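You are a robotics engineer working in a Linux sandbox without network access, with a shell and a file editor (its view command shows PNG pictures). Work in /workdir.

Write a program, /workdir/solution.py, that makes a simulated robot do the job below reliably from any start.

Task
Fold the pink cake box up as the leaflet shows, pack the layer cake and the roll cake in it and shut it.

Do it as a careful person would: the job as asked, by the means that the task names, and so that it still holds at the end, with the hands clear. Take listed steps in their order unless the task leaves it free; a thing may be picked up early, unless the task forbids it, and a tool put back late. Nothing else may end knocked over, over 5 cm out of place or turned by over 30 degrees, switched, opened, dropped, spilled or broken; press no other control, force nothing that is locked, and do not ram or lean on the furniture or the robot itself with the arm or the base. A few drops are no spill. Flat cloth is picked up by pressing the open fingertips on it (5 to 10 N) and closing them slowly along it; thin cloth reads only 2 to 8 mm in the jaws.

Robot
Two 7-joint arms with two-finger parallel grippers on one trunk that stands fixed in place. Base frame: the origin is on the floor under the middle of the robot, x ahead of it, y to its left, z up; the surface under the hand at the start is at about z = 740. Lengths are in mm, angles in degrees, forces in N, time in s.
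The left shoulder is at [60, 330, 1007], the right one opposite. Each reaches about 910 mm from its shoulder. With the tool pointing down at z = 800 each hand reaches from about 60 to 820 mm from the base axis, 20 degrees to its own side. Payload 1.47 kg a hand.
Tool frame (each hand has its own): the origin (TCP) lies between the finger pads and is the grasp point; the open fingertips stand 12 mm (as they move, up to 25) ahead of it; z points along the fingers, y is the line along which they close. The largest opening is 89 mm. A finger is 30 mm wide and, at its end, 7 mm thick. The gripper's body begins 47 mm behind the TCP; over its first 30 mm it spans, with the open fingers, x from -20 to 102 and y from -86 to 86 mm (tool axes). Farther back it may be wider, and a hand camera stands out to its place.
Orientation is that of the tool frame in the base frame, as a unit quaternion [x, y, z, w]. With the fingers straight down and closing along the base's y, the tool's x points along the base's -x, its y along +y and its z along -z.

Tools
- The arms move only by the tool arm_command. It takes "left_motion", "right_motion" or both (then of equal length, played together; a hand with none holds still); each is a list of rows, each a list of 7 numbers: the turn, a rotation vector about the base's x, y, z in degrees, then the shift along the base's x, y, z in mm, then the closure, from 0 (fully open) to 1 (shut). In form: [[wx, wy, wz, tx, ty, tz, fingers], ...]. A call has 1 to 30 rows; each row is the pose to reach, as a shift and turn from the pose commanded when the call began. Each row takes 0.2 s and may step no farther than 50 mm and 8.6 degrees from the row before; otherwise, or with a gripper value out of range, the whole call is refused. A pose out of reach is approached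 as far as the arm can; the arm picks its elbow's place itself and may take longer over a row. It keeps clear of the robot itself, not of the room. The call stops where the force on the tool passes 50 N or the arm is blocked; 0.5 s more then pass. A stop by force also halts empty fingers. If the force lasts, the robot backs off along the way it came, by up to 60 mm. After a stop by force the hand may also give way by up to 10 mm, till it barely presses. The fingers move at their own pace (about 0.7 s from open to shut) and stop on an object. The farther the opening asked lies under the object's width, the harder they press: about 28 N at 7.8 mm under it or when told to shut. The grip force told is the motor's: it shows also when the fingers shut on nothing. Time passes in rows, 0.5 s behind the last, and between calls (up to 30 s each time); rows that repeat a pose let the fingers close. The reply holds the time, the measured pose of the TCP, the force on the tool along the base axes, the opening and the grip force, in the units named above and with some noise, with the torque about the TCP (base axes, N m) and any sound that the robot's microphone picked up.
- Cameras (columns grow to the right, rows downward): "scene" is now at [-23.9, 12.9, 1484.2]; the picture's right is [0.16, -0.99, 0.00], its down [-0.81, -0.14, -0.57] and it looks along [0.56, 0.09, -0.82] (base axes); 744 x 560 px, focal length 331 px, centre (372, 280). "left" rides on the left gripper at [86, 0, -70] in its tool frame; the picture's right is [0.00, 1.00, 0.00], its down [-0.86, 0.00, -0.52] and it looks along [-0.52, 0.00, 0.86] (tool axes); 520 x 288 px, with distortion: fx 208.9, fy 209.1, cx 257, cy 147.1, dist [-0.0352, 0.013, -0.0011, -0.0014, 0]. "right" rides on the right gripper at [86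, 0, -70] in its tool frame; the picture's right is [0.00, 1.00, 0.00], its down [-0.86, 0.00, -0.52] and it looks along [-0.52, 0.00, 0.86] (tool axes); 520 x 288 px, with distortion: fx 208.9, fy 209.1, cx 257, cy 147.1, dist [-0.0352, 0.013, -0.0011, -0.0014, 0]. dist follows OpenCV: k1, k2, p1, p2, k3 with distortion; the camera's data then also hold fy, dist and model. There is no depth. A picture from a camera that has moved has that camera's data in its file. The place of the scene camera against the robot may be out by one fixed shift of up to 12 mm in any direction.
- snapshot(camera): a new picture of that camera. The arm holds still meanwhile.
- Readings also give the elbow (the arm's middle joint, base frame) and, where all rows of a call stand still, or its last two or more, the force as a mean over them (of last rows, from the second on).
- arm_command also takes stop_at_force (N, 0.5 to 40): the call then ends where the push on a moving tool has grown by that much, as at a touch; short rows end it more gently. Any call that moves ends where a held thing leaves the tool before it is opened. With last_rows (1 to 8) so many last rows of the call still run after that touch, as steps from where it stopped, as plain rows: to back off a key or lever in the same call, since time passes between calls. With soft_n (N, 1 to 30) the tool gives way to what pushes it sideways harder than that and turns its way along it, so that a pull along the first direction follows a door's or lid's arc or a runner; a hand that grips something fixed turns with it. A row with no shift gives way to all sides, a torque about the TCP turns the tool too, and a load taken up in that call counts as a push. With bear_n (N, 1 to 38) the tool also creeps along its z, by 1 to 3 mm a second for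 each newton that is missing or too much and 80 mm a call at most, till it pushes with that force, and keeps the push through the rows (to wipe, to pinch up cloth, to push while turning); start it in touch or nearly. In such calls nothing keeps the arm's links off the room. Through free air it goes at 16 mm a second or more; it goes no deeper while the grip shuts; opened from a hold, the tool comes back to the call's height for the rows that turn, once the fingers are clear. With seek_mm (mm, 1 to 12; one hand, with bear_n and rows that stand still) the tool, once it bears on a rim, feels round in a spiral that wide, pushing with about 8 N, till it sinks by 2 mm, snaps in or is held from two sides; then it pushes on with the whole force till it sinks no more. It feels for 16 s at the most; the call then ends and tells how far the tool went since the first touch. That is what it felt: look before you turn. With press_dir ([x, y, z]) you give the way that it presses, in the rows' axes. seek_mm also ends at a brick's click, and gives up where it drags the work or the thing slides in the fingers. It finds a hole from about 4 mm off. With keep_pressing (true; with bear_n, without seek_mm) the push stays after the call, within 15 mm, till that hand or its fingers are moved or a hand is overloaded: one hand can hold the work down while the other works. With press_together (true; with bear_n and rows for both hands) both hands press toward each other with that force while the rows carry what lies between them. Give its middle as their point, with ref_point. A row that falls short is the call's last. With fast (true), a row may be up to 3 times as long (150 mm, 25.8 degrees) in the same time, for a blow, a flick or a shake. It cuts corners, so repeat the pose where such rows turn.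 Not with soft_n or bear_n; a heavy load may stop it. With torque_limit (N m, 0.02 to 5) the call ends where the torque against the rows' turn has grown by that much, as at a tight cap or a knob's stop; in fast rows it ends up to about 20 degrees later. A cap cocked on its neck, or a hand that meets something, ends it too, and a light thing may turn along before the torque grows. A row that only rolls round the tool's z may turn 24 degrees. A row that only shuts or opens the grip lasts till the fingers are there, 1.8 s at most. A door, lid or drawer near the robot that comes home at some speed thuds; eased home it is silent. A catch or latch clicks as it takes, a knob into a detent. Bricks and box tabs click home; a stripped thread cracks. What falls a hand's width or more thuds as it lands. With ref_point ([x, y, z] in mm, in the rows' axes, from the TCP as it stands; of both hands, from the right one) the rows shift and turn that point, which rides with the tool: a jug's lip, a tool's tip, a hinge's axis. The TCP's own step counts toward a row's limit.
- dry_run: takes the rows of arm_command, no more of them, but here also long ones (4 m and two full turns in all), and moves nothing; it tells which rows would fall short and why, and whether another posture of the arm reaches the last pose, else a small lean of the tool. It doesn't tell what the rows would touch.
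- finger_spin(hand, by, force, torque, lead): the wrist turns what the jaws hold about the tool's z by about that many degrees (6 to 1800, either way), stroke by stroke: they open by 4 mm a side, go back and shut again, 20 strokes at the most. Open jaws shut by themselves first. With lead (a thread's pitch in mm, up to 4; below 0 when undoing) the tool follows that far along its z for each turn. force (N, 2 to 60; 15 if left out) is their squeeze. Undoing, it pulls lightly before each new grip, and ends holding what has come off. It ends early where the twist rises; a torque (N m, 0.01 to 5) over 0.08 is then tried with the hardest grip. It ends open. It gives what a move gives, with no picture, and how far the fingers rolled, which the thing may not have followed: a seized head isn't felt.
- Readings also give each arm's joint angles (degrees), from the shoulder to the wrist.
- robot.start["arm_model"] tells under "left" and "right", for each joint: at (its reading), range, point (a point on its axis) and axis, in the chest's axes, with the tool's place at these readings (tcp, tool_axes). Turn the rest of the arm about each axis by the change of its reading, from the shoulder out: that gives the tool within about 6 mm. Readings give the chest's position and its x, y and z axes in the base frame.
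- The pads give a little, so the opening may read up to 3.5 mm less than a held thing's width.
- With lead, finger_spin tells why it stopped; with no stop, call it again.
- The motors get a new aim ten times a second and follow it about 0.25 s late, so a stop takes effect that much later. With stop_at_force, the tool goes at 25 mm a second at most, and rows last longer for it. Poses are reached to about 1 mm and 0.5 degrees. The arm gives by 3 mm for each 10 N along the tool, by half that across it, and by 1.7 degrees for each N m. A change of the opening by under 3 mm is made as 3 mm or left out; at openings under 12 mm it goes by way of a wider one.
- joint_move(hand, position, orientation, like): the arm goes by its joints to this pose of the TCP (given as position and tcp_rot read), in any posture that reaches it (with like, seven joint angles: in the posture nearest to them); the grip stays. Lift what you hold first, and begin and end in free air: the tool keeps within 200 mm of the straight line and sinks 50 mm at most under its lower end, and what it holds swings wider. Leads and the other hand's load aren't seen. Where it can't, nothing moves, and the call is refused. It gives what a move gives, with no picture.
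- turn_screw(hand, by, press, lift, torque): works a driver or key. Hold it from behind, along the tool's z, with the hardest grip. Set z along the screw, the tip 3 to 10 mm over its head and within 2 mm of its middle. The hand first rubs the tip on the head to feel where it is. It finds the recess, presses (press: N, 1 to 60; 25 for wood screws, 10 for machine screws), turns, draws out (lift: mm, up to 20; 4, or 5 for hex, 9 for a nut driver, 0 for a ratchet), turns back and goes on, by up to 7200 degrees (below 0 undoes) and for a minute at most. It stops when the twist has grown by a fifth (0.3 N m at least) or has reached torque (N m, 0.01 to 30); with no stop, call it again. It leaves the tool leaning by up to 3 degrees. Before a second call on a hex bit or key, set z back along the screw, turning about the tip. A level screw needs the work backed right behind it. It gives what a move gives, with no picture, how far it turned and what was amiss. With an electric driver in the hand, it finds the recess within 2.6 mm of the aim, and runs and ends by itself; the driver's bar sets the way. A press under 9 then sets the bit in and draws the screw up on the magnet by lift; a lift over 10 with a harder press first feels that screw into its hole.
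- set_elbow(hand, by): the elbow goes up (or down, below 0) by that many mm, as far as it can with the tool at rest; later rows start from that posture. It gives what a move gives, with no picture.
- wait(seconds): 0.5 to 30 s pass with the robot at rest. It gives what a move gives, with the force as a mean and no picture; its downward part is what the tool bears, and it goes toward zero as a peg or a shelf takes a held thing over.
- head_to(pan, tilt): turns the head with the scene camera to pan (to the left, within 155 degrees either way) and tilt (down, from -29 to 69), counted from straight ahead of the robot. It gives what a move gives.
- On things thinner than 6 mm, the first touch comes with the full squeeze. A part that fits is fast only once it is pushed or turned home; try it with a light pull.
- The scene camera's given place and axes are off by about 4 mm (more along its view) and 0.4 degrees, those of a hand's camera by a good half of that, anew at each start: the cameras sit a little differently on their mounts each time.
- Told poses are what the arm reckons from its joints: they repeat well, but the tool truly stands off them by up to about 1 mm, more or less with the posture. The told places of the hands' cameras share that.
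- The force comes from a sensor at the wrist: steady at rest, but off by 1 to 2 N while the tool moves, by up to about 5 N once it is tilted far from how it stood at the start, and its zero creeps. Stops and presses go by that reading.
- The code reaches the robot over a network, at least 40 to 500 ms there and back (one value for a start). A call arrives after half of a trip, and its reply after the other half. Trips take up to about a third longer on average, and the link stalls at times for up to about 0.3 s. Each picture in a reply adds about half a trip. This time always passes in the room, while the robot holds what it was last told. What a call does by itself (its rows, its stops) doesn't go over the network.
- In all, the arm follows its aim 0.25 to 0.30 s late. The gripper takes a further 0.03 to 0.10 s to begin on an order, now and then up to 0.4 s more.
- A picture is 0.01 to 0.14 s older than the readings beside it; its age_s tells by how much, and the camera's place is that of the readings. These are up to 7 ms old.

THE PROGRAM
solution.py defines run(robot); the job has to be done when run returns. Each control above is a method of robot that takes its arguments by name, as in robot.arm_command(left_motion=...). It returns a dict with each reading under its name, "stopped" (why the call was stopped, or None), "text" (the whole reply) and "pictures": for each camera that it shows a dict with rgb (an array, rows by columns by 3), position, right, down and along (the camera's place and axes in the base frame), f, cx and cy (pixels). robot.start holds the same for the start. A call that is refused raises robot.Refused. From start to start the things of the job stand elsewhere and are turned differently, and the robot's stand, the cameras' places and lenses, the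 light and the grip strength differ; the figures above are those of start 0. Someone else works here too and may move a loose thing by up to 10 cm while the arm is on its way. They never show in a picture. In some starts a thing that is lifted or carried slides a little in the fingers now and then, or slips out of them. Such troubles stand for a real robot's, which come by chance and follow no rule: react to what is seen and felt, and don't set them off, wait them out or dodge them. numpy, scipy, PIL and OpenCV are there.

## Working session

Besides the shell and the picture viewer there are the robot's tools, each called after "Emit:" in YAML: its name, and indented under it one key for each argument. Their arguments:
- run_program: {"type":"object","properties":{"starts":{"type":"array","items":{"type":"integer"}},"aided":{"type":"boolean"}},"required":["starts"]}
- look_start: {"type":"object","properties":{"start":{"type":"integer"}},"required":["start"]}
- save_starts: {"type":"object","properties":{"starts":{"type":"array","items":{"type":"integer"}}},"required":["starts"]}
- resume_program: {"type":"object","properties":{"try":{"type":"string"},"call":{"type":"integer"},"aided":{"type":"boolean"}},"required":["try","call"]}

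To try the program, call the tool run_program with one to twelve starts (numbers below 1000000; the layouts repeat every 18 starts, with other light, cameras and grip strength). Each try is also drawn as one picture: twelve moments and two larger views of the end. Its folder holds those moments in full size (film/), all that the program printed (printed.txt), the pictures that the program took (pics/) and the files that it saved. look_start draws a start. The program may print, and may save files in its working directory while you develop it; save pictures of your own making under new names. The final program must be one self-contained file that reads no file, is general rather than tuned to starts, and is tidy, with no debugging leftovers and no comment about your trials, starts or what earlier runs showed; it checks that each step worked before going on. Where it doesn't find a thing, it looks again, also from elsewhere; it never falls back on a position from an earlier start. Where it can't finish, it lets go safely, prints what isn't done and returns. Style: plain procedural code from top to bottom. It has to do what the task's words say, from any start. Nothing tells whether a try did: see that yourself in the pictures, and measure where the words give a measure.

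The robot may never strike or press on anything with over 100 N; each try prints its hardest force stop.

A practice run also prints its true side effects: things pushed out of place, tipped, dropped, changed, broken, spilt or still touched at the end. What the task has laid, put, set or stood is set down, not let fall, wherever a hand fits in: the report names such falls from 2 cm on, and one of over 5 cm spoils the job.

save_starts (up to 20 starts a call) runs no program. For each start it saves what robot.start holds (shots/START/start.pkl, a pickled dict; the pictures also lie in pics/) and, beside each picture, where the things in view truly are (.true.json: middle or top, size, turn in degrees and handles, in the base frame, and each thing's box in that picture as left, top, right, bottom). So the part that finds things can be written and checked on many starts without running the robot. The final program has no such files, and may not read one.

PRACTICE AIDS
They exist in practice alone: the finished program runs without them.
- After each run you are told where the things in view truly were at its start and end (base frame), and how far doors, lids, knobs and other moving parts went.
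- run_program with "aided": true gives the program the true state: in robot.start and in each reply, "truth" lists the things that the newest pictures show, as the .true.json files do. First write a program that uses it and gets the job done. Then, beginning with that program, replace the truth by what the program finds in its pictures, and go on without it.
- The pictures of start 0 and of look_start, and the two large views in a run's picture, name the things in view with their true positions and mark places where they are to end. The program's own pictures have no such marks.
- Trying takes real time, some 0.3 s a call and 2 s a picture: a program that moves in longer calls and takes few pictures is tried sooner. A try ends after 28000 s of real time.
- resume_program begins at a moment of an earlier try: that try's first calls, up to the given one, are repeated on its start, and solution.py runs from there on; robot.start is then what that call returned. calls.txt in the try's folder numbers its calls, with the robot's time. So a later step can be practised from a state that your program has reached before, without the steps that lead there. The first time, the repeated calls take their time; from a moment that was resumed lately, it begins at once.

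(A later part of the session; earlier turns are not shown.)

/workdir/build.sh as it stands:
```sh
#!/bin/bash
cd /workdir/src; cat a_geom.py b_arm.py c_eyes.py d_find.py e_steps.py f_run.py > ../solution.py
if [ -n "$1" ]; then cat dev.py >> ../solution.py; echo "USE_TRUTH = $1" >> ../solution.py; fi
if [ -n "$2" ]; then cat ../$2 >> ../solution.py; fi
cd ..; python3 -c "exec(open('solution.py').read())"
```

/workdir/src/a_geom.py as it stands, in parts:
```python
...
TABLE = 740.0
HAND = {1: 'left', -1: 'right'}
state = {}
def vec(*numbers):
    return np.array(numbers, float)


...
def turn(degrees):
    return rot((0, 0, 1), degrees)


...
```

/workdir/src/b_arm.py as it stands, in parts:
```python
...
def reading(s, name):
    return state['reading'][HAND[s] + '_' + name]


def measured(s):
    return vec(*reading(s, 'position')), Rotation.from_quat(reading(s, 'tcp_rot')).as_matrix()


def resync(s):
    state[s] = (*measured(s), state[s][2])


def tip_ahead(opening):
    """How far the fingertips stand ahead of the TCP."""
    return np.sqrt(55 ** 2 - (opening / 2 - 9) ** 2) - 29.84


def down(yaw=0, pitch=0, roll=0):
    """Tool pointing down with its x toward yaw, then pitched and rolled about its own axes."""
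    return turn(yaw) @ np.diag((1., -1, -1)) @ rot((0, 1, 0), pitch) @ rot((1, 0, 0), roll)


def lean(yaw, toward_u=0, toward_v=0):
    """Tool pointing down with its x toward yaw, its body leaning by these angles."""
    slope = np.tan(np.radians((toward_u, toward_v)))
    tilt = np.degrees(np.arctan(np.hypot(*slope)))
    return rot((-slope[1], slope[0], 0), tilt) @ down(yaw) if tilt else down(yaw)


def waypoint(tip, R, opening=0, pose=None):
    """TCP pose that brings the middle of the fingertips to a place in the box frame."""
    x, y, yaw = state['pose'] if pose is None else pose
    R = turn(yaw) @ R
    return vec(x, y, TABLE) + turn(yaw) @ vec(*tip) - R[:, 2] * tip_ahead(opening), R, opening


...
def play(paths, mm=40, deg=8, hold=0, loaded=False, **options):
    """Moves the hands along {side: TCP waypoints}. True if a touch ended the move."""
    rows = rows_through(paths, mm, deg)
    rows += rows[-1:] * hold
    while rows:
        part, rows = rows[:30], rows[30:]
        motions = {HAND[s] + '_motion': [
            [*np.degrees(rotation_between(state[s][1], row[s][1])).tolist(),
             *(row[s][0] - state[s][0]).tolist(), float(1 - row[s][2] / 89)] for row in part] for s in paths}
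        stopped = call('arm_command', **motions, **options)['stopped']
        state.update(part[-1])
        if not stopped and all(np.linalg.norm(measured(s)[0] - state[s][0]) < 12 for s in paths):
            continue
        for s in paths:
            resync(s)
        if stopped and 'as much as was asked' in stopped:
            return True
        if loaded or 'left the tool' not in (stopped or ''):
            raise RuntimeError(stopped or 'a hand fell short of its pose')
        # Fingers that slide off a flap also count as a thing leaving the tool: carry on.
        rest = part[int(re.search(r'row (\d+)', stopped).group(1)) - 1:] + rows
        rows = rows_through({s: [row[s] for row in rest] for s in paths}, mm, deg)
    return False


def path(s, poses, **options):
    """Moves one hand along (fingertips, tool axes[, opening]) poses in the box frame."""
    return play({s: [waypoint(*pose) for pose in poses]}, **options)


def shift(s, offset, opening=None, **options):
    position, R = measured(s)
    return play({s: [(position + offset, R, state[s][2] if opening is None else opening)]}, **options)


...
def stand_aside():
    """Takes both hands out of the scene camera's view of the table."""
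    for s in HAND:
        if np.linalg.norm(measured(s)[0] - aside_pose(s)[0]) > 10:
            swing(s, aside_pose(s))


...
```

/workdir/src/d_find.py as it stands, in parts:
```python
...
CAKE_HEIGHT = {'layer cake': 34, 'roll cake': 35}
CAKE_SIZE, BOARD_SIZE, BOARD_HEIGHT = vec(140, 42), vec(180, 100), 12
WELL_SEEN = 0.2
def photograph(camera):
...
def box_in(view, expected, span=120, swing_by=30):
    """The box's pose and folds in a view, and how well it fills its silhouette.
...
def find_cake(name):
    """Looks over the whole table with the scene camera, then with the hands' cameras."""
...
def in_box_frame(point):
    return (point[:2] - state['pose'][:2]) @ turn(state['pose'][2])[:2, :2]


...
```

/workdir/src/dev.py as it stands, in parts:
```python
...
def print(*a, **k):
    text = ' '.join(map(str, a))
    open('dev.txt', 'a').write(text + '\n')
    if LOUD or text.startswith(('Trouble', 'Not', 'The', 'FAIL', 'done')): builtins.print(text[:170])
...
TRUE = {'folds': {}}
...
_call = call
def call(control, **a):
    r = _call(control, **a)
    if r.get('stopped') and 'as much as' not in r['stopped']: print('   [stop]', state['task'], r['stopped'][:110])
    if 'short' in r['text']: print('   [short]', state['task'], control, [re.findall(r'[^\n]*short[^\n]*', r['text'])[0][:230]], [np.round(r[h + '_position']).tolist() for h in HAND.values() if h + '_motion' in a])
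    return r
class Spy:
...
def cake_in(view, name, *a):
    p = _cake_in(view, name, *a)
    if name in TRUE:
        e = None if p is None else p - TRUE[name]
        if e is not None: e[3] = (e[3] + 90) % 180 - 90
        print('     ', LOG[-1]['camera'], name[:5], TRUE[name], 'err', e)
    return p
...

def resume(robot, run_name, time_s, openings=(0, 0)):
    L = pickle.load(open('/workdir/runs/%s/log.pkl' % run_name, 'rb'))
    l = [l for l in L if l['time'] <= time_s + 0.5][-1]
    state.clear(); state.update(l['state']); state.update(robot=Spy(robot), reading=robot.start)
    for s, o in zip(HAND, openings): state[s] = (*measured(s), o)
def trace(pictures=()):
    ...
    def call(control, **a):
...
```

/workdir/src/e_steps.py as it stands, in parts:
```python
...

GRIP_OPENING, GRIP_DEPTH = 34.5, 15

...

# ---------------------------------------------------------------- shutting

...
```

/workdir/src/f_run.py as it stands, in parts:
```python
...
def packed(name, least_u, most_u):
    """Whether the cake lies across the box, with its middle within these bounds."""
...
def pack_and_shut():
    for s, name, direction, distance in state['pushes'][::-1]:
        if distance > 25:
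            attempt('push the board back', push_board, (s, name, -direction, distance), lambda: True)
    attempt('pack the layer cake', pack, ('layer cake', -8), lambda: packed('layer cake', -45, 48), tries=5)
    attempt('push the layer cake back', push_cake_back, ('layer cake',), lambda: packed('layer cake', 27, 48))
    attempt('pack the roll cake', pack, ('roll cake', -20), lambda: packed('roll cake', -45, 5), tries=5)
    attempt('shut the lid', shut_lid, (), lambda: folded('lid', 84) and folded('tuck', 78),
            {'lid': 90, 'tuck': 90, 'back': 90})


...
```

Emit:
run_program:
  starts: [4,5,19,8]
  aided: true

```text
start 4: the program ran to its end; ended at 524 s after 357 calls; force stops 0; side effects: layer cake broken; picture: runs/072_start4/film.png
truly, at the start (base frame, mm): pink cake box middle [562.0, -28.0, 741.0], turned -108.0 degrees; layer cake middle [671.0, 388.0, 769.0], turned -150.0 degrees; pink cake box inside top [566.0, -29.0, 742.0], turned -108.0 degrees; roll cake middle [711.0, -298.0, 769.0], turned -155.0 degrees; pink cake box left front ear middle [513.0, 116.0, 741.0], turned to -0.0 degrees (shut 90.0, open 0.0); pink cake box front wall middle [474.0, 1.0, 741.0], turned to 0.0 degrees (shut 90.0, open 0.0); pink cake box left outer wall middle [601.0, 91.0, 741.0], turned to 0.0 degrees (shut 90.0, open 0.0); pink cake box left wall top middle [610.0, 121.0, 741.0], turned to 0.0 degrees (shut 90.0, open 0.0); pink cake box left inner wall middle [620.0, 150.0, 741.0], turned to 0.0 degrees (shut 90.0, open 0.0); pink cake box right front ear middle [438.0, -115.0, 741.0], turned to -0.0 degrees (shut 90.0, open 0.0); pink cake box left back ear middle [686.0, 60.0, 741.0], turned to 0.0 degrees (shut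 90.0, open 0.0); pink cake box back wall middle [650.0, -57.0, 741.0], turned to -0.0 degrees (shut 90.0, open 0.0); pink cake box right outer wall middle [523.0, -147.0, 741.0], turned to 0.0 degrees (shut 90.0, open 0.0); pink cake box right wall top middle [513.0, -176.0, 741.0], turned to 0.0 degrees (shut 90.0, open 0.0); black work board middle [671.0, 388.0, 746.0], turned -150.0 degrees
truly, at the end (base frame, mm): pink cake box middle [562.0, -28.0, 741.0], turned -108.0 degrees; layer cake middle [676.0, 396.0, 769.0], turned -149.0 degrees; pink cake box inside top [566.0, -29.0, 742.0], turned -108.0 degrees; roll cake middle [708.0, -298.0, 769.0], turned -158.0 degrees; black work board middle [670.0, 388.0, 746.0], turned -150.0 degrees; red work board middle [711.0, -298.0, 746.0], turned -155.0 degrees; pink cake box right lid wing middle [705.0, -190.0, 741.0], turned to 0.0 degrees (shut 90.0, open 0.0); pink cake box right back ear middle [611.0, -172.0, 741.0], turned to 0.0 degrees (shut 90.0, open 0.0); pink cake box lid middle [737.0, -85.0, 741.0], turned to 0.0 degrees (shut 90.0, open 0.0); pink cake box tuck flap middle [820.0, -112.0, 741.0], turned to -0.0 degrees (shut 90.0, open 0.0); pink cake box right inner wall middle [504.0, -206.0, 741.0], turned to 0.0 degrees (shut 90.0, open 0.0); pink cake box right wall top middle [513.0, -176.0, 741.0], turned to 0.0 degrees (shut 90.0, open 0.0); pink cake box right outer wall middle [523.0, -147.0, 741.0], turned to 0.0 degrees (shut 90.0, open 0.0); pink cake box back wall middle [650.0, -57.0, 741.0], turned to -0.0 degrees (shut 90.0, open 0.0); pink cake box left inner wall middle [620.0, 150.0, 741.0], turned to 0.0 degrees (shut 90.0, open 0.0); pink cake box left wall top middle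 [610.0, 121.0, 741.0], turned to 0.0 degrees (shut 90.0, open 0.0)
truly, parts that move: pink cake box left front ear turns from 90 (shut) to 0 (open) degrees: -0 at the start, -0 to -0 on the way, -0 at the end; pink cake box front wall turns from 90 (shut) to 0 (open) degrees: 0 at the start, 0 to 0 on the way, 0 at the end; pink cake box left outer wall turns from 90 (shut) to 0 (open) degrees: 0 at the start, 0 to 0 on the way, 0 at the end; pink cake box left wall top turns from 90 (shut) to 0 (open) degrees: 0 at the start, 0 to 0 on the way, 0 at the end; pink cake box left inner wall turns from 90 (shut) to 0 (open) degrees: 0 at the start, 0 to 0 on the way, 0 at the end; pink cake box right front ear turns from 90 (shut) to 0 (open) degrees: -0 at the start, -0 to -0 on the way, -0 at the end; pink cake box left back ear turns from 90 (shut) to 0 (open) degrees: 0 at the start, 0 to 0 on the way, 0 at the end; pink cake box back wall turns from 90 (shut) to 0 (open) degrees: -0 at the start, -0 to -0 on the way, -0 at the end
35 layer cake 3.6 0.3Ss:7 0.5S:9 1.9s:7 0.3SS:9 1.5:9 0.2S:8 1.2s:7 1.7:9 0.8:8 1.1s:8 1.1:8 0.5:8 0.7:9 1.6:8 1.6:9 0.5:8 1.4s:7 0.9:8 1.0:9 0.5S:8 2.7s:4 2.2:6 0.4:8
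36.5 roll cake 2.5 4.0 2.5 1.2S 1.5 2.2 2.6 1.9 2.1 0.5S 1.6 2.6 1.6 1.9 1.5 1.3 1.2 0.9 2.0 1.9 2.0 1.7 1.9 1.6
The box is folded, packed and shut.

start 5: the program ran to its end; ended at 447 s after 355 calls; force stops 0; side effects: none; picture: runs/072_start5/film.png
truly, at the start (base frame, mm): pink cake box middle [459.0, 7.0, 741.0], turned -99.0 degrees; layer cake middle [595.0, 325.0, 769.0], turned 129.0 degrees; pink cake box inside top [463.0, 6.0, 742.0], turned -99.0 degrees; roll cake middle [640.0, -354.0, 769.0], turned 159.0 degrees; pink cake box right front ear middle [350.0, -100.0, 741.0], turned to -0.0 degrees (shut 90.0, open 0.0); pink cake box right wall top middle [435.0, -148.0, 741.0], turned to 0.0 degrees (shut 90.0, open 0.0); pink cake box right outer wall middle [439.0, -117.0, 741.0], turned to 0.0 degrees (shut 90.0, open 0.0); pink cake box right inner wall middle [430.0, -178.0, 741.0], turned to 0.0 degrees (shut 90.0, open 0.0); pink cake box left front ear middle [388.0, 141.0, 741.0], turned to -0.0 degrees (shut 90.0, open 0.0); pink cake box left inner wall middle [488.0, 192.0, 741.0], turned to 0.0 degrees (shut 90.0, open 0.0); pink cake box left wall top middle [483.0, 161.0, 741.0], turned to 0.0 degrees (shut 90.0, open 0.0); pink cake box left outer wall middle [478.0, 130.0, 741.0], turned to 0.0 degrees (shut 90.0, open 0.0); pink cake box front wall middle [368.0, 21.0, 741.0], turned to 0.0 degrees (shut 90.0, open 0.0); pink cake box right back ear middle [530.0, -128.0, 741.0], turned to 0.0 degrees (shut 90.0, open 0.0); pink cake box left back ear middle [567.0, 113.0, 741.0], turned to 0.0 degrees (shut 90.0, open 0.0); pink cake box back wall middle [550.0, -8.0, 741.0], turned to -0.0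 degrees (shut 90.0, open 0.0)
truly, at the end (base frame, mm): pink cake box middle [459.0, 7.0, 741.0], turned -99.0 degrees; layer cake middle [593.0, 325.0, 769.0], turned 127.0 degrees; pink cake box inside top [463.0, 6.0, 742.0], turned -99.0 degrees; roll cake middle [647.0, -359.0, 769.0], turned 155.0 degrees; black work board middle [595.0, 325.0, 746.0], turned 129.0 degrees; red work board middle [640.0, -354.0, 746.0], turned 159.0 degrees; pink cake box left inner wall middle [488.0, 192.0, 741.0], turned to 0.0 degrees (shut 90.0, open 0.0); pink cake box left wall top middle [483.0, 161.0, 741.0], turned to 0.0 degrees (shut 90.0, open 0.0); pink cake box left back ear middle [567.0, 113.0, 741.0], turned to 0.0 degrees (shut 90.0, open 0.0); pink cake box left outer wall middle [478.0, 130.0, 741.0], turned to 0.0 degrees (shut 90.0, open 0.0); pink cake box right lid wing middle [626.0, -130.0, 741.0], turned to 0.0 degrees (shut 90.0, open 0.0); pink cake box left lid wing middle [660.0, 86.0, 741.0], turned to 0.0 degrees (shut 90.0, open 0.0); pink cake box right back ear middle [530.0, -128.0, 741.0], turned to 0.0 degrees (shut 90.0, open 0.0); pink cake box left front ear middle [388.0, 141.0, 741.0], turned to -0.0 degrees (shut 90.0, open 0.0); pink cake box right inner wall middle [430.0, -178.0, 741.0], turned to 0.0 degrees (shut 90.0, open 0.0); pink cake box right wall top middle [435.0, -148.0, 741.0], turned to 0.0 degrees (shut 90.0, open 0.0)
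truly, parts that move: pink cake box right front ear turns from 90 (shut) to 0 (open) degrees: -0 at the start, -0 to -0 on the way, -0 at the end; pink cake box right wall top turns from 90 (shut) to 0 (open) degrees: 0 at the start, 0 to 0 on the way, 0 at the end; pink cake box right outer wall turns from 90 (shut) to 0 (open) degrees: 0 at the start, 0 to 0 on the way, 0 at the end; pink cake box right inner wall turns from 90 (shut) to 0 (open) degrees: 0 at the start, 0 to 0 on the way, 0 at the end; pink cake box left front ear turns from 90 (shut) to 0 (open) degrees: -0 at the start, -0 to -0 on the way, -0 at the end; pink cake box left inner wall turns from 90 (shut) to 0 (open) degrees: 0 at the start, 0 to 0 on the way, 0 at the end; pink cake box left wall top turns from 90 (shut) to 0 (open) degrees: 0 at the start, 0 to 0 on the way, 0 at the end; pink cake box left outer wall turns from 90 (shut) to 0 (open) degrees: 0 at the start, 0 to 0 on the way, 0 at the end
35 layer cake 3.3 3.2 3.2 3.1 2.9 4.7 3.7 3.8 3.6 3.6 3.2 4.0 3.1 3.7:2 4.8 3.8 3.2 3.3:2 4.3 3.4 4.3 4.2 3.3 3.4
36.5 roll cake 2.5:3 2.8 2.8 2.2s:3 2.6 2.3 1.9 2.8 2.7 2.2 2.5 2.3s:2 1.8 2.7 2.1 2.5 2.8 2.3 2.7 2.4 2.6 2.4 2.0 1.3
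The box is folded, packed and shut.

start 19: the program ran to its end; ended at 468 s after 352 calls; force stops 0; side effects: none; picture: runs/072_start19/film.png
truly, at the start (base frame, mm): pink cake box middle [550.0, -13.0, 741.0], turned -92.0 degrees; layer cake middle [731.0, 365.0, 769.0], turned -19.0 degrees; pink cake box inside top [554.0, -13.0, 742.0], turned -92.0 degrees; roll cake middle [679.0, -310.0, 769.0], turned -159.0 degrees
truly, at the end (base frame, mm): pink cake box middle [550.0, -13.0, 741.0], turned -92.0 degrees; layer cake middle [729.0, 366.0, 769.0], turned -18.0 degrees; pink cake box inside top [554.0, -13.0, 742.0], turned -92.0 degrees; roll cake middle [676.0, -310.0, 769.0], turned -161.0 degrees; black work board middle [731.0, 365.0, 746.0], turned -19.0 degrees; red work board middle [679.0, -310.0, 746.0], turned -159.0 degrees; pink cake box right inner wall middle [542.0, -200.0, 741.0], turned to 0.0 degrees (shut 90.0, open 0.0); pink cake box right back ear middle [636.0, -138.0, 741.0], turned to 0.0 degrees (shut 90.0, open 0.0); pink cake box right lid wing middle [732.0, -129.0, 741.0], turned to 0.0 degrees (shut 90.0, open 0.0); pink cake box right wall top middle [544.0, -169.0, 741.0], turned to 0.0 degrees (shut 90.0, open 0.0); pink cake box right outer wall middle [545.0, -138.0, 741.0], turned to 0.0 degrees (shut 90.0, open 0.0); pink cake box left inner wall middle [557.0, 174.0, 741.0], turned to 0.0 degrees (shut 90.0, open 0.0); pink cake box left back ear middle [646.0, 105.0, 741.0], turned to 0.0 degrees (shut 90.0, open 0.0); pink cake box left lid wing middle [740.0, 89.0, 741.0], turned to 0.0 degrees (shut 90.0, open 0.0); pink cake box left wall top middle [556.0, 143.0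, 741.0], turned to 0.0 degrees (shut 90.0, open 0.0); pink cake box right front ear middle [454.0, -131.0, 741.0], turned to -0.0 degrees (shut 90.0, open 0.0)
truly, parts that move: pink cake box left front ear turns from 90 (shut) to 0 (open) degrees: -0 at the start, -0 to -0 on the way, -0 at the end; pink cake box left inner wall turns from 90 (shut) to 0 (open) degrees: 0 at the start, 0 to 0 on the way, 0 at the end; pink cake box right inner wall turns from 90 (shut) to 0 (open) degrees: 0 at the start, 0 to 0 on the way, 0 at the end; pink cake box right front ear turns from 90 (shut) to 0 (open) degrees: -0 at the start, -0 to -0 on the way, -0 at the end; pink cake box right wall top turns from 90 (shut) to 0 (open) degrees: 0 at the start, 0 to 0 on the way, 0 at the end; pink cake box left back ear turns from 90 (shut) to 0 (open) degrees: 0 at the start, 0 to 0 on the way, 0 at the end; pink cake box left lid wing turns from 90 (shut) to 0 (open) degrees: 0 at the start, 0 to 0 on the way, 0 at the end; pink cake box left wall top turns from 90 (shut) to 0 (open) degrees: 0 at the start, 0 to 0 on the way, 0 at the end
35 layer cake 3.3 3.4 3.4 3.2 3.4 3.9:2 3.1 3.6:2 4.3 3.2 3.6 4.3 3.5:2 3.8 3.1 4.2 2.8 3.2 4.0 2.9 3.7 4.0 3.7 3.1
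36.5 roll cake 2.6 2.4 2.2 2.3 2.1 2.7 2.4 1.9 2.6 2.3 2.6 2.5 2.6 1.9 2.0 2.6 2.1 2.7 1.8 3.1 2.6 2.1 2.0 2.2
The box is folded, packed and shut.

start 8: the program ran to its end; ended at 450 s after 352 calls; force stops 0; side effects: none; picture: runs/072_start8/film.png
truly, at the start (base frame, mm): pink cake box middle [504.0, -22.0, 741.0], turned -111.0 degrees; layer cake middle [657.0, 383.0, 769.0], turned -27.0 degrees; pink cake box inside top [507.0, -23.0, 742.0], turned -111.0 degrees; roll cake middle [612.0, -313.0, 769.0], turned -51.0 degrees; pink cake box left front ear middle [461.0, 124.0, 741.0], turned to -0.0 degrees (shut 90.0, open 0.0); pink cake box front wall middle [417.0, 11.0, 741.0], turned to 0.0 degrees (shut 90.0, open 0.0); pink cake box left outer wall middle [548.0, 95.0, 741.0], turned to 0.0 degrees (shut 90.0, open 0.0); pink cake box left wall top middle [559.0, 124.0, 741.0], turned to 0.0 degrees (shut 90.0, open 0.0); pink cake box left inner wall middle [570.0, 153.0, 741.0], turned to 0.0 degrees (shut 90.0, open 0.0); pink cake box right front ear middle [375.0, -104.0, 741.0], turned to -0.0 degrees (shut 90.0, open 0.0); pink cake box left back ear middle [632.0, 60.0, 741.0], turned to 0.0 degrees (shut 90.0, open 0.0); pink cake box right outer wall middle [459.0, -139.0, 741.0], turned to 0.0 degrees (shut 90.0, open 0.0); pink cake box back wall middle [590.0, -55.0, 741.0], turned to -0.0 degrees (shut 90.0, open 0.0); pink cake box right wall top middle [448.0, -168.0, 741.0], turned to 0.0 degrees (shut 90.0, open 0.0)
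truly, at the end (base frame, mm): pink cake box middle [504.0, -22.0, 741.0], turned -111.0 degrees; layer cake middle [652.0, 385.0, 769.0], turned -27.0 degrees; pink cake box inside top [507.0, -23.0, 742.0], turned -111.0 degrees; roll cake middle [611.0, -310.0, 769.0], turned -57.0 degrees; black work board middle [657.0, 383.0, 746.0], turned -27.0 degrees; red work board middle [612.0, -313.0, 746.0], turned -51.0 degrees; pink cake box right lid wing middle [639.0, -190.0, 741.0], turned to 0.0 degrees (shut 90.0, open 0.0); pink cake box right back ear middle [546.0, -168.0, 741.0], turned to 0.0 degrees (shut 90.0, open 0.0); pink cake box right inner wall middle [437.0, -197.0, 741.0], turned to 0.0 degrees (shut 90.0, open 0.0); pink cake box right wall top middle [448.0, -168.0, 741.0], turned to 0.0 degrees (shut 90.0, open 0.0); pink cake box right outer wall middle [459.0, -139.0, 741.0], turned to 0.0 degrees (shut 90.0, open 0.0); pink cake box lid middle [676.0, -87.0, 741.0], turned to 0.0 degrees (shut 90.0, open 0.0); pink cake box tuck flap middle [758.0, -118.0, 741.0], turned to -0.0 degrees (shut 90.0, open 0.0); pink cake box left inner wall middle [570.0, 153.0, 741.0], turned to 0.0 degrees (shut 90.0, open 0.0); pink cake box back wall middle [590.0, -55.0, 741.0], turned to -0.0 degrees (shut 90.0, open 0.0); pink cake box left wall top middle [559.0, 124.0, 741.0], turned to 0.0 degrees (shut 90.0, open 0.0)
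truly, parts that move: pink cake box left front ear turns from 90 (shut) to 0 (open) degrees: -0 at the start, -0 to -0 on the way, -0 at the end; pink cake box front wall turns from 90 (shut) to 0 (open) degrees: 0 at the start, 0 to 0 on the way, 0 at the end; pink cake box left outer wall turns from 90 (shut) to 0 (open) degrees: 0 at the start, 0 to 0 on the way, 0 at the end; pink cake box left wall top turns from 90 (shut) to 0 (open) degrees: 0 at the start, 0 to 0 on the way, 0 at the end; pink cake box left inner wall turns from 90 (shut) to 0 (open) degrees: 0 at the start, 0 to 0 on the way, 0 at the end; pink cake box right front ear turns from 90 (shut) to 0 (open) degrees: -0 at the start, -0 to -0 on the way, -0 at the end; pink cake box left back ear turns from 90 (shut) to 0 (open) degrees: 0 at the start, 0 to 0 on the way, 0 at the end; pink cake box right outer wall turns from 90 (shut) to 0 (open) degrees: 0 at the start, 0 to 0 on the way, 0 at the end
35 layer cake 3.7 3.4 3.2 3.8 4.0 2.9 3.9 2.6 3.6 3.6 4.2 3.6:2 3.2:3 3.2 3.7 4.4 3.7 4.2 3.3 4.1 3.1 3.2 4.2 3.0
36.5 roll cake 2.4 2.6 3.0 2.5 2.5 2.6 2.0 2.7 2.6 2.6 2.5 2.9 2.6 2.2 2.3 2.6 2.0 2.6 2.6 2.0:4 2.3 2.7 2.5s:2 2.4
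The box is folded, packed and shut.
```

```bash
cd /workdir && cat > x1.py <<'E'
def cake_truth(name):
    t = state['reading'].get('truth') or []; t = t.get('things', t) if isinstance(t, dict) else t
    return next((x for x in t if x['name'] == name), None)
def pack_and_shut():
  builtins.print('shut force', [reading(s, 'gripper_force') for s in HAND], [reading(s, 'gripper_width') for s in HAND])
  stand_aside()
  for s, name, depth, w in ((1, 'layer cake', 17, 35), (-1, 'roll cake', 22, 35)):
    photograph('scene'); T = TRUE[name].copy(); T0 = T.copy()
    def goal(above, off=0, yaw_off=0):
        yaw = s * ((s * T[3] + 135) % 180 - 135)
        return waypoint(vec(*T[:2], 12 + CAKE_HEIGHT[name] + above) + turn(yaw) @ vec(0, off, 0), down(yaw + yaw_off), 40, (0, 0, 0))[:2]
    def raw(o, rows=((0, 0, 0),)):
        r = _call('arm_command', **{HAND[s] + '_motion': [[0, 0, rz, dx, 0, z, 1 - o / 89] for rz, dx, z in rows]})
        return '%.1f/%.1f%s' % (reading(s, 'gripper_force'), reading(s, 'gripper_width') - o, 'S' * bool(r['stopped']))
    play({s: [(*goal(60), 64)]}, hold=2); photograph(HAND[s])
    builtins.print('air', *[(raw(46), raw(35))[1] for i in range(8)]); resync(s)
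    play({s: [(*goal(60), 64)]}, hold=2); play({s: [(*goal(-depth), 64)]}, mm=25)
    for i in range(16):
        c = cake_truth(name); T = vec(*c['centre'][:2], 0, c['yaw'])
        back = (T0[:2] - T[:2]) @ turn(s * ((s * T[3] + 135) % 180 - 135))[:2, 1]
        g = goal(-depth, np.clip(back, -1.5, 1.5))
        play({s: [(*g, 56)]}, hold=2); z0 = reading(s, 'force')[2]
        raw(46); rise = 1.5 * (i % 2)
        out = [raw(w, ((0, 0, rise),)), raw(w), raw(w)]; F = reading(s, 'gripper_force')
        builtins.print('%.1f' % w, 'up' if rise else '--', *out, 'z%.1f' % (reading(s, 'force')[2] - z0)); resync(s)
        if F < 2.2: w -= (3.3 - F) / 0.5
        raw(56); resync(s)
    play({s: [(*goal(60), 56)]})
E
python3 rs.py 064_start4 'pack the layer cake' '' x1.py
```

```text
call 187 t 582.3 after fold the right wing
```

Emit:
resume_program:
  try: "064_start4"
  call: 187
  aided: true

```text
start 4: the program ran to its end; ended at 904 s after 238 calls; force stops 0; side effects: layer cake broken; roll cake broken; picture: runs/073_start4/film.png
truly, at the start (base frame, mm): pink cake box middle [562.0, -28.0, 741.0], turned -108.0 degrees; layer cake middle [671.0, 388.0, 769.0], turned -150.0 degrees; pink cake box inside top [566.0, -29.0, 742.0], turned -108.0 degrees; roll cake middle [711.0, -298.0, 769.0], turned -155.0 degrees; pink cake box left front ear middle [513.0, 116.0, 741.0], turned to -0.0 degrees (shut 90.0, open 0.0); pink cake box front wall middle [474.0, 1.0, 741.0], turned to 0.0 degrees (shut 90.0, open 0.0); pink cake box left outer wall middle [601.0, 91.0, 741.0], turned to 0.0 degrees (shut 90.0, open 0.0); pink cake box left wall top middle [610.0, 121.0, 741.0], turned to 0.0 degrees (shut 90.0, open 0.0); pink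 cake box left inner wall middle [620.0, 150.0, 741.0], turned to 0.0 degrees (shut 90.0, open 0.0); pink cake box right front ear middle [438.0, -115.0, 741.0], turned to -0.0 degrees (shut 90.0, open 0.0); pink cake box left back ear middle [686.0, 60.0, 741.0], turned to 0.0 degrees (shut 90.0, open 0.0); pink cake box back wall middle [650.0, -57.0, 741.0], turned to -0.0 degrees (shut 90.0, open 0.0); pink cake box right outer wall middle [523.0, -147.0, 741.0], turned to 0.0 degrees (shut 90.0, open 0.0); pink cake box right wall top middle [513.0, -176.0, 741.0], turned to 0.0 degrees (shut 90.0, open 0.0); black work board middle [671.0, 388.0, 746.0], turned -150.0 degrees
truly, at the end (base frame, mm): pink cake box middle [488.0, -3.0, 741.0], turned -92.0 degrees; layer cake middle [671.0, 388.0, 769.0], turned -150.0 degrees; pink cake box inside top [492.0, -3.0, 742.0], turned -92.0 degrees; roll cake middle [710.0, -298.0, 769.0], turned -155.0 degrees; black work board middle [672.0, 388.0, 746.0], turned -150.0 degrees; red work board middle [711.0, -297.0, 746.0], turned -155.0 degrees; pink cake box right lid wing middle [529.0, -89.0, 865.0], turned to 97.7 degrees (shut 90.0, open 0.0); pink cake box right back ear middle [519.0, -98.0, 769.0], turned to 89.6 degrees (shut 90.0, open 0.0); pink cake box right wall top middle [484.0, -97.0, 799.0], turned to 88.5 degrees (shut 90.0, open 0.0); pink cake box right outer wall middle [484.0, -99.0, 770.0], turned to 89.5 degrees (shut 90.0, open 0.0); pink cake box right inner wall middle [484.0, -94.0, 771.0], turned to 90.8 degrees (shut 90.0, open 0.0); pink cake box left lid wing middle [537.0, 89.0, 865.0], turned to 73.0 degrees (shut 90.0, open 0.0); pink cake box lid middle [554.0, -6.0, 861.0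], turned to -1.2 degrees (shut 90.0, open 0.0); pink cake box tuck flap middle [538.0, -5.0, 942.0], turned to 46.3 degrees (shut 90.0, open 0.0); pink cake box back wall middle [552.0, -6.0, 770.0], turned to 89.2 degrees (shut 90.0, open 0.0); pink cake box left wall top middle [492.0, 91.0, 799.0], turned to 89.1 degrees (shut 90.0, open 0.0)
truly, parts that move: pink cake box left front ear turns from 90 (shut) to 0 (open) degrees: -0 at the start, -0 to 89.6 on the way, 89.6 at the end; pink cake box front wall turns from 90 (shut) to 0 (open) degrees: 0 at the start, 0 to 89.9 on the way, 89.9 at the end; pink cake box left outer wall turns from 90 (shut) to 0 (open) degrees: 0 at the start, 0 to 89.5 on the way, 89.5 at the end; pink cake box left wall top turns from 90 (shut) to 0 (open) degrees: 0 at the start, 0 to 89.1 on the way, 89.1 at the end; pink cake box left inner wall turns from 90 (shut) to 0 (open) degrees: 0 at the start, 0 to 90.4 on the way, 90.4 at the end; pink cake box right front ear turns from 90 (shut) to 0 (open) degrees: -0 at the start, -0 to 89.6 on the way, 89.6 at the end; pink cake box left back ear turns from 90 (shut) to 0 (open) degrees: 0 at the start, 0 to 0 on the way, 0 at the end; pink cake box back wall turns from 90 (shut) to 0 (open) degrees: -0 at the start, -0 to 89.2 on the way, 89.2 at the end
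shut force [21.2, 20.0] [0.0, 0.0]
air 0.0/0.4 0.0/0.4 0.1/0.4 0.0/0.4 0.1/0.4 0.0/0.4 0.0/0.4 0.0/0.4
35.0 -- 0.7/0.7S 0.6/0.7 0.8/0.7 z0.1
30.0 up 5.1/1.6 5.1/1.6 5.4/1.6 z0.6
30.0 -- 7.0/0.3 0.5/1.3S 1.5/0.3 z0.7
26.4 up 3.8/1.5 3.6/1.5 3.9/1.5 z-0.3
26.4 -- 22.1/-1.6 2.1/0.8 1.8/0.8 z-0.3
23.4 up 6.4/1.8 6.5/1.4 6.8/1.4 z0.2
23.4 -- 7.3/1.4 6.9/1.4 7.0/1.4 z2.4
23.4 up 6.1/2.1 5.4/1.4 6.0/1.4 z0.1
23.4 -- 3.1/1.1 5.5/1.8 5.3/1.8 z0.5
23.4 up 7.1/1.4 6.7/1.4 7.0/1.4 z0.0
23.4 -- 6.3/1.4 6.7/1.4 6.6/1.4 z2.5
23.4 up 10.9/0.7 6.2/1.4 7.2/1.4 z0.2
23.4 -- 6.0/1.4 6.9/1.4 7.0/1.4 z0.5
23.4 up 5.5/1.4 6.3/1.4 5.7/1.4 z0.0
23.4 -- 6.0/1.8 6.3/1.8 5.5/1.8 z1.1
23.4 up 5.4/1.8 5.2/1.8 6.2/1.8 z0.6
air 0.0/0.4 0.0/0.4 0.0/0.4 0.1/0.4 0.0/0.4 0.1/0.4 0.1/0.4 0.1/0.4
35.0 -- 4.5/0.4 4.6/0.4 4.7/0.4 z0.4
35.0 up 4.6/0.7 4.5/0.4 4.6/0.4 z0.0
35.0 -- 3.9/1.7S 2.2/0.4 2.5/0.4 z0.7
35.0 up 3.5/-0.3 2.3/-0.3 3.4/-0.3 z-0.1
35.0 -- 2.9/0.7 1.8/0.7 2.7/0.7 z0.9
35.0 up 2.3/0.4 2.7/0.7 2.6/0.7 z0.0
35.0 -- 1.1/0.7S 1.6/0.7 1.7/0.7 z0.0
31.8 up 3.8/0.8 3.2/0.8 3.6/0.8 z-0.1
31.8 -- 3.4/1.5 3.2/1.5 3.3/1.5 z1.0
31.8 up 7.1/0.8 4.6/0.8S 3.6/0.8 z0.2
31.8 -- 3.2/0.8 2.2/0.8 3.4/0.8 z1.0
31.8 up 2.9/0.8 2.9/0.8 2.8/0.8 z0.0
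31.8 -- 3.1/0.8 3.1/0.8 2.3/0.8 z0.8
31.8 up 2.7/0.8 2.7/0.8 2.7/0.8 z0.0
31.8 -- 3.2/0.8 3.0/0.8 2.6/0.8 z0.8
31.8 up 2.7/0.8 2.3/0.8 2.6/0.8 z0.0
done
```

```bash
cd /workdir && cat > x1.py <<'E'
def cake_truth(name):
    t = state['reading'].get('truth') or []; t = t.get('things', t) if isinstance(t, dict) else t
    return next((x for x in t if x['name'] == name), None)
def pack_and_shut():
  stand_aside()
  for s, name, tests in ((1, 'layer cake', [(27, 39)] * 2 + [(27, 38)] * 3 + [(27, 37)] * 4 + [(19, 37)] * 2), (-1, 'roll cake', [(23, 38.5)] * 3 + [(23, 37.5)] * 4)):
    photograph('scene'); T = TRUE[name].copy(); T0 = T.copy()
    def goal(above):
        yaw = s * ((s * T[3] + 135) % 180 - 135)
        return waypoint(vec(*T[:2], 12 + CAKE_HEIGHT[name] + above), down(yaw), 40, (0, 0, 0))[:2]
    def raw(o, rows=((0, 0, 0, 0),)):
        r = _call('arm_command', **{HAND[s] + '_motion': [[0, 0, float(rz), float(dx), float(dy), float(z), 1 - o / 89] for rz, dx, dy, z in rows]})
        return '%.1f%s' % (reading(s, 'gripper_force'), 'S' * bool(r['stopped']))
    def slip():
        c = cake_truth(name); return ':%d/%d' % (round(measured(s)[0][2] - g[0][2] - (c['centre'][2] - 769)), c['tilt'])
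    play({s: [(*goal(60), 64)]}, hold=2); photograph(HAND[s]); play({s: [(*goal(-15), 64)]}, mm=25)
    for depth, w in tests:
        c = cake_truth(name); T = vec(*c['centre'][:2], 0, c['yaw']); g = goal(-depth)
        play({s: [(*g, 56)]}, hold=2); raw(46)
        out = [raw(w, ((0, 0, 0, 1),)), raw(w), raw(w, ((0, 0, 0, 4), (0, 0, 0, 8), (0, 0, 0, 12), (0, 0, 0, 12))) + slip()]
        t = np.arange(1, 25) / 24; e = np.sin(np.pi * t) ** 2
        for k in range(2): out.append(raw(w, [(s * 50 * a, -150 * a, 0, 0) for a in e]) + slip())
        call('wait', seconds=4); out.append(slip()); resync(s)
        builtins.print(depth, w, *out)
        if np.linalg.norm(measured(s)[0][:2] - g[0][:2]) > 10: raw(60); resync(s); shift(s, vec(0, 0, 70), 60); break
        play({s: [(g[0] + (0, 0, 3), g[1], w)]}, mm=10, hold=1); raw(56); resync(s)
    shift(s, vec(0, 0, 70), 60)
E
python3 rs.py 064_start4 'pack the layer cake' '' x1.py
```

```text
call 187 t 582.3 after fold the right wing
```

Emit:
resume_program:
  try: "064_start4"
  call: 187
  aided: true

```text
start 4: the program ran to its end; ended at 651 s after 32 calls; force stops 0; side effects: layer cake on the floor; layer cake was dropped, not set down; layer cake was let fall 73 cm into its place; picture: runs/074_start4/film.png
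truly, at the start (base frame, mm): pink cake box middle [562.0, -28.0, 741.0], turned -108.0 degrees; layer cake middle [671.0, 388.0, 769.0], turned -150.0 degrees; pink cake box inside top [566.0, -29.0, 742.0], turned -108.0 degrees; roll cake middle [711.0, -298.0, 769.0], turned -155.0 degrees; pink cake box left front ear middle [513.0, 116.0, 741.0], turned to -0.0 degrees (shut 90.0, open 0.0); pink cake box front wall middle [474.0, 1.0, 741.0], turned to 0.0 degrees (shut 90.0, open 0.0); pink cake box left outer wall middle [601.0, 91.0, 741.0], turned to 0.0 degrees (shut 90.0, open 0.0); pink cake box left wall top middle [610.0, 121.0, 741.0], turned to 0.0 degrees (shut 90.0, open 0.0); pink cake box left inner wall middle [620.0, 150.0, 741.0], turned to 0.0 degrees (shut 90.0, open 0.0); pink cake box right front ear middle [438.0, -115.0, 741.0], turned to -0.0 degrees (shut 90.0, open 0.0); pink cake box left back ear middle [686.0, 60.0, 741.0], turned to 0.0 degrees (shut 90.0, open 0.0); pink cake box back wall middle [650.0, -57.0, 741.0], turned to -0.0 degrees (shut 90.0, open 0.0); pink cake box right outer wall middle [523.0, -147.0, 741.0], turned to 0.0 degrees (shut 90.0, open 0.0); pink cake box right wall top middle [513.0, -176.0, 741.0], turned to 0.0 degrees (shut 90.0, open 0.0); black work board middle [671.0, 388.0, 746.0], turned -150.0 degrees
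truly, at the end (base frame, mm): pink cake box middle [488.0, -3.0, 741.0], turned -92.0 degrees; layer cake middle [404.0, 499.0, 17.0], turned 147.0 degrees; pink cake box inside top [492.0, -3.0, 742.0], turned -92.0 degrees; roll cake middle [566.0, -299.0, 763.0], turned 155.0 degrees; pink cake box right lid wing middle [529.0, -89.0, 865.0], turned to 97.7 degrees (shut 90.0, open 0.0); black work board middle [671.0, 388.0, 746.0], turned -150.0 degrees; red work board middle [711.0, -298.0, 746.0], turned -155.0 degrees; pink cake box right wall top middle [484.0, -97.0, 799.0], turned to 88.5 degrees (shut 90.0, open 0.0); pink cake box right outer wall middle [484.0, -99.0, 770.0], turned to 89.5 degrees (shut 90.0, open 0.0); pink cake box right inner wall middle [484.0, -94.0, 771.0], turned to 90.8 degrees (shut 90.0, open 0.0); pink cake box tuck flap middle [538.0, -5.0, 942.0], turned to 46.3 degrees (shut 90.0, open 0.0); pink cake box lid middle [554.0, -6.0, 861.0], turned to -1.2 degrees (shut 90.0, open 0.0); pink cake box left lid wing middle [537.0, 89.0, 865.0], turned to 73.0 degrees (shut 90.0, open 0.0); pink cake box left wall top middle [492.0, 91.0, 799.0], turned to 89.1 degrees (shut 90.0, open 0.0); pink cake box back wall middle [552.0, -6.0, 770.0], turned to 89.2 degrees (shut 90.0, open 0.0); pink cake box left outer wall middle [492.0, 93.0, 770.0], turned to 89.5 degrees (shut 90.0, open 0.0)
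truly, parts that move: pink cake box left front ear turns from 90 (shut) to 0 (open) degrees: -0 at the start, -0 to 89.6 on the way, 89.6 at the end; pink cake box front wall turns from 90 (shut) to 0 (open) degrees: 0 at the start, 0 to 89.9 on the way, 89.9 at the end; pink cake box left outer wall turns from 90 (shut) to 0 (open) degrees: 0 at the start, 0 to 89.5 on the way, 89.5 at the end; pink cake box left wall top turns from 90 (shut) to 0 (open) degrees: 0 at the start, 0 to 89.1 on the way, 89.1 at the end; pink cake box left inner wall turns from 90 (shut) to 0 (open) degrees: 0 at the start, 0 to 90.4 on the way, 90.4 at the end; pink cake box right front ear turns from 90 (shut) to 0 (open) degrees: -0 at the start, -0 to 89.6 on the way, 89.6 at the end; pink cake box left back ear turns from 90 (shut) to 0 (open) degrees: 0 at the start, 0 to 0 on the way, 0 at the end; pink cake box back wall turns from 90 (shut) to 0 (open) degrees: -0 at the start, -0 to 89.2 on the way, 89.2 at the end
27 39 2.0 1.7 1.6:2/0 2.0S:18/0 0.0:765/180 :764/180
23 38.5 0.9 0.9 2.6:3/2 1.1S:9/12 1.3:10/12 :9/12
done
```

```bash
cd /workdir
python3 - <<'E'
p='src/e_steps.py'; s=open(p).read()
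old=s[s.index('GRIP_OPENING, GRIP_DEPTH ='):s.index('# ---------------------------------------------------------------- shutting')]
new='''GRIP_OPENING = {'layer cake': 35.3, 'roll cake': 36}
TIPS_ABOVE_FOOT = {'layer cake': 9, 'roll cake': 13}


def grasp(s, name, place):
    """Comes down on a cake, looking again on the way, and grips it too gently to dent it."""
    def over(height, opening):
        return waypoint((*place[:2], height), down(s * ((s * place[3] + 135) % 180 - 135)), opening, (0, 0, 0))
    height = 135
    for _ in range(6):
        play({s: [over(height, 70)]}, hold=2)
        seen = cake_in(photograph(HAND[s]), name, place, (130, 130), 3)
        if seen is None:
            raise RuntimeError('the hand camera does not show the ' + name)
        steady, place = np.linalg.norm(seen[:2] - place[:2]) < 7, seen
        if steady and height == 66:
            break
        height = 66 if steady or height == 135 else 135
    else:
        raise RuntimeError('the %s does not stay in place' % name)
    play({s: [over(56, 64)]})
    play({s: [over(20, 64), over(3, 64)]}, mm=6, stop_at_force=2.5)
    if tips_height(s) > BOARD_HEIGHT + 12:
        raise RuntimeError('the fingers came down on top of the ' + name)
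    foot, opening = BOARD_HEIGHT if tips_height(s) > 6 else 0, GRIP_OPENING[name]
    for _ in range(3):
        play({s: [over(foot + TIPS_ABOVE_FOOT[name], 47)]}, hold=3)
        play({s: [over(foot + TIPS_ABOVE_FOOT[name] + 0.5, opening)]}, hold=4)
        if reading(s, 'gripper_force') > 1.9:
            return
        opening -= 2
    raise RuntimeError('the fingers do not feel the ' + name)


def hold_offset(s, name):
    """How far the held cake lies off the fingers' middle, along the tool's x."""
    position, R = measured(s)
    guess = vec(*position[:2], TABLE + tips_height(s) - TIPS_ABOVE_FOOT[name], np.degrees(np.arctan2(R[1, 0], R[0, 0])))
    seen = cake_in(photograph(HAND[s]), name, guess, (40, 40))
    if not holds_cake(s):
        raise RuntimeError('the %s is not in the fingers' % name)
    return 0 if seen is None else (seen[:3] - position) @ R[:, 0]


def stow(s, name, u):
    """Takes a lifted cake round the lid's wing, lowers it into the box and lets go."""
    R, floor = down(-s * 90), 2.5 + TIPS_ABOVE_FOOT[name]

    def carry_by(*stops, **options):
        return path(s, [((u, v, floor + up), R, state[s][2]) for u, v, up in stops], loaded=True, **options)
    u_now, v_now = in_box_frame(measured(s)[0])
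    carry_by((u_now, s * max(abs(v_now), 215), 40), (-60, s * 215, 40), mm=25, deg=7, hold=1)
    pose, _, filled = box_in(photograph('scene'), {})
    if filled < WELL_SEEN:
        raise RuntimeError('the box is not to be seen')
    state['pose'], v = pose, s * hold_offset(s, name)
    carry_by((-66, s * 200, 82), (-66, v, 82), (-26, v, 80), (-22, v, 64), mm=22, hold=1)
    carry_by((u - 2, v, 40), (u, v, 20), (u, v, 0), mm=15, stop_at_force=5)
    if tips_height(s) > floor + 10:
        raise RuntimeError('something is in the way of the ' + name)
    shift(s, vec(0, 0, 0), 44, hold=3)
    path(s, [((u, v, 46), R, 44)], mm=12)
    path(s, [((-24, v, 70), R, 44), ((-66, v, 100), R), ((-66, s * 150, 130), R)])


def pack(name, u):
    """Sets a cake down across the box, or else back where it was."""
    place = find_cake(name)
    s = 1 if place[1] > state['pose'][1] else -1
    grasp(s, name, place)
    home, R, opening = state[s]
    try:
        shift(s, vec(0, 0, 30), mm=10, loaded=True)
        stow(s, name, u)
    except RuntimeError:
        if holds_cake(s):
            u_now, v_now = in_box_frame(measured(s)[0])
            way_out = ((u_now - 6, v_now), (-66, v_now), (-66, s * 215)) if abs(v_now) < 200 else ()
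            path(s, [((*stop, 96), down(-s * 90), opening) for stop in way_out], mm=22, loaded=True)
            play({s: [(home + (0, 0, up), R, opening) for up in (40, 20, 0)]}, mm=20, hold=1, loaded=True)
        raise


def push_cake_back(name):
    """Pushes a cake to the back of the box, where the lid leaves the hand no room to set it down."""
    u, v = in_box_frame(state['packed'][name])
    R, start = down(-90), max(u - 38, -45)
    path(1, [((-66, 150, 110), R), ((-66, v, 100), R), ((start, v, 66), R)])
    if path(1, [((start, v, 27), R)], stop_at_force=4):
        raise RuntimeError('there is no room for the fingers before the ' + name)
    path(1, [((start + 8, v, 27), R), ((12, v, 24), lean(-90, -14)), ((4, v, 27), lean(-90, -14))], mm=8)
    path(1, [((-24, v, 70), R), ((-66, v, 100), R), ((-66, 150, 130), R)])


'''
s=s.replace(old,new); open(p,'w').write(s)
p='src/b_arm.py'; s=open(p).read()
s=s.replace('''def down(yaw=0''','''def tips_height(s):
    return measured(s)[0][2] - tip_ahead(reading(s, 'gripper_width')) - TABLE


def holds_cake(s):
    return reading(s, 'gripper_force') > 0.7 and reading(s, 'gripper_width') > 25


def down(yaw=0''')
s=s.replace("if loaded or 'left the tool' not in (stopped or ''):","if 'left the tool' not in (stopped or '') or (loaded and not any(map(holds_cake, paths))):")
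s=s.replace("# Fingers that slide off a flap also count","# Fingers that slide off a flap, or a soft grip that wavers, also count")
open(p,'w').write(s)
p='src/f_run.py'; s=open(p).read()
s=s.replace("('layer cake', -8)","('layer cake', -10)").replace("('roll cake', -20)","('roll cake', -19)").replace("packed('layer cake', 27, 48)","packed('layer cake', 34, 52)").replace("packed('layer cake', -45, 48)","packed('layer cake', -45, 52)")
open(p,'w').write(s)
p='src/dev.py'; s=open(p).read()
s=s.replace("def resume(robot","""_grasp = grasp
def grasp(s, name, place):
    f = reading(s, 'gripper_force'); _grasp(s, name, place); print('      grip %.1f at %.1f/%.1f tips %.1f (shut %.0f)' % (reading(s, 'gripper_force'), reading(s, 'gripper_width'), state[s][2], tips_height(s), f))

def resume(robot""")
open(p,'w').write(s)
E
cat > x1.py <<'E'
_stow = stow
def stow(*a):
    global call
    keep = call; trace(); _stow(*a); call = keep
E
python3 rs.py 064_start2 'pack the layer cake' '' x1.py
```

```text
call 205 t 595.5 after push the board back
```

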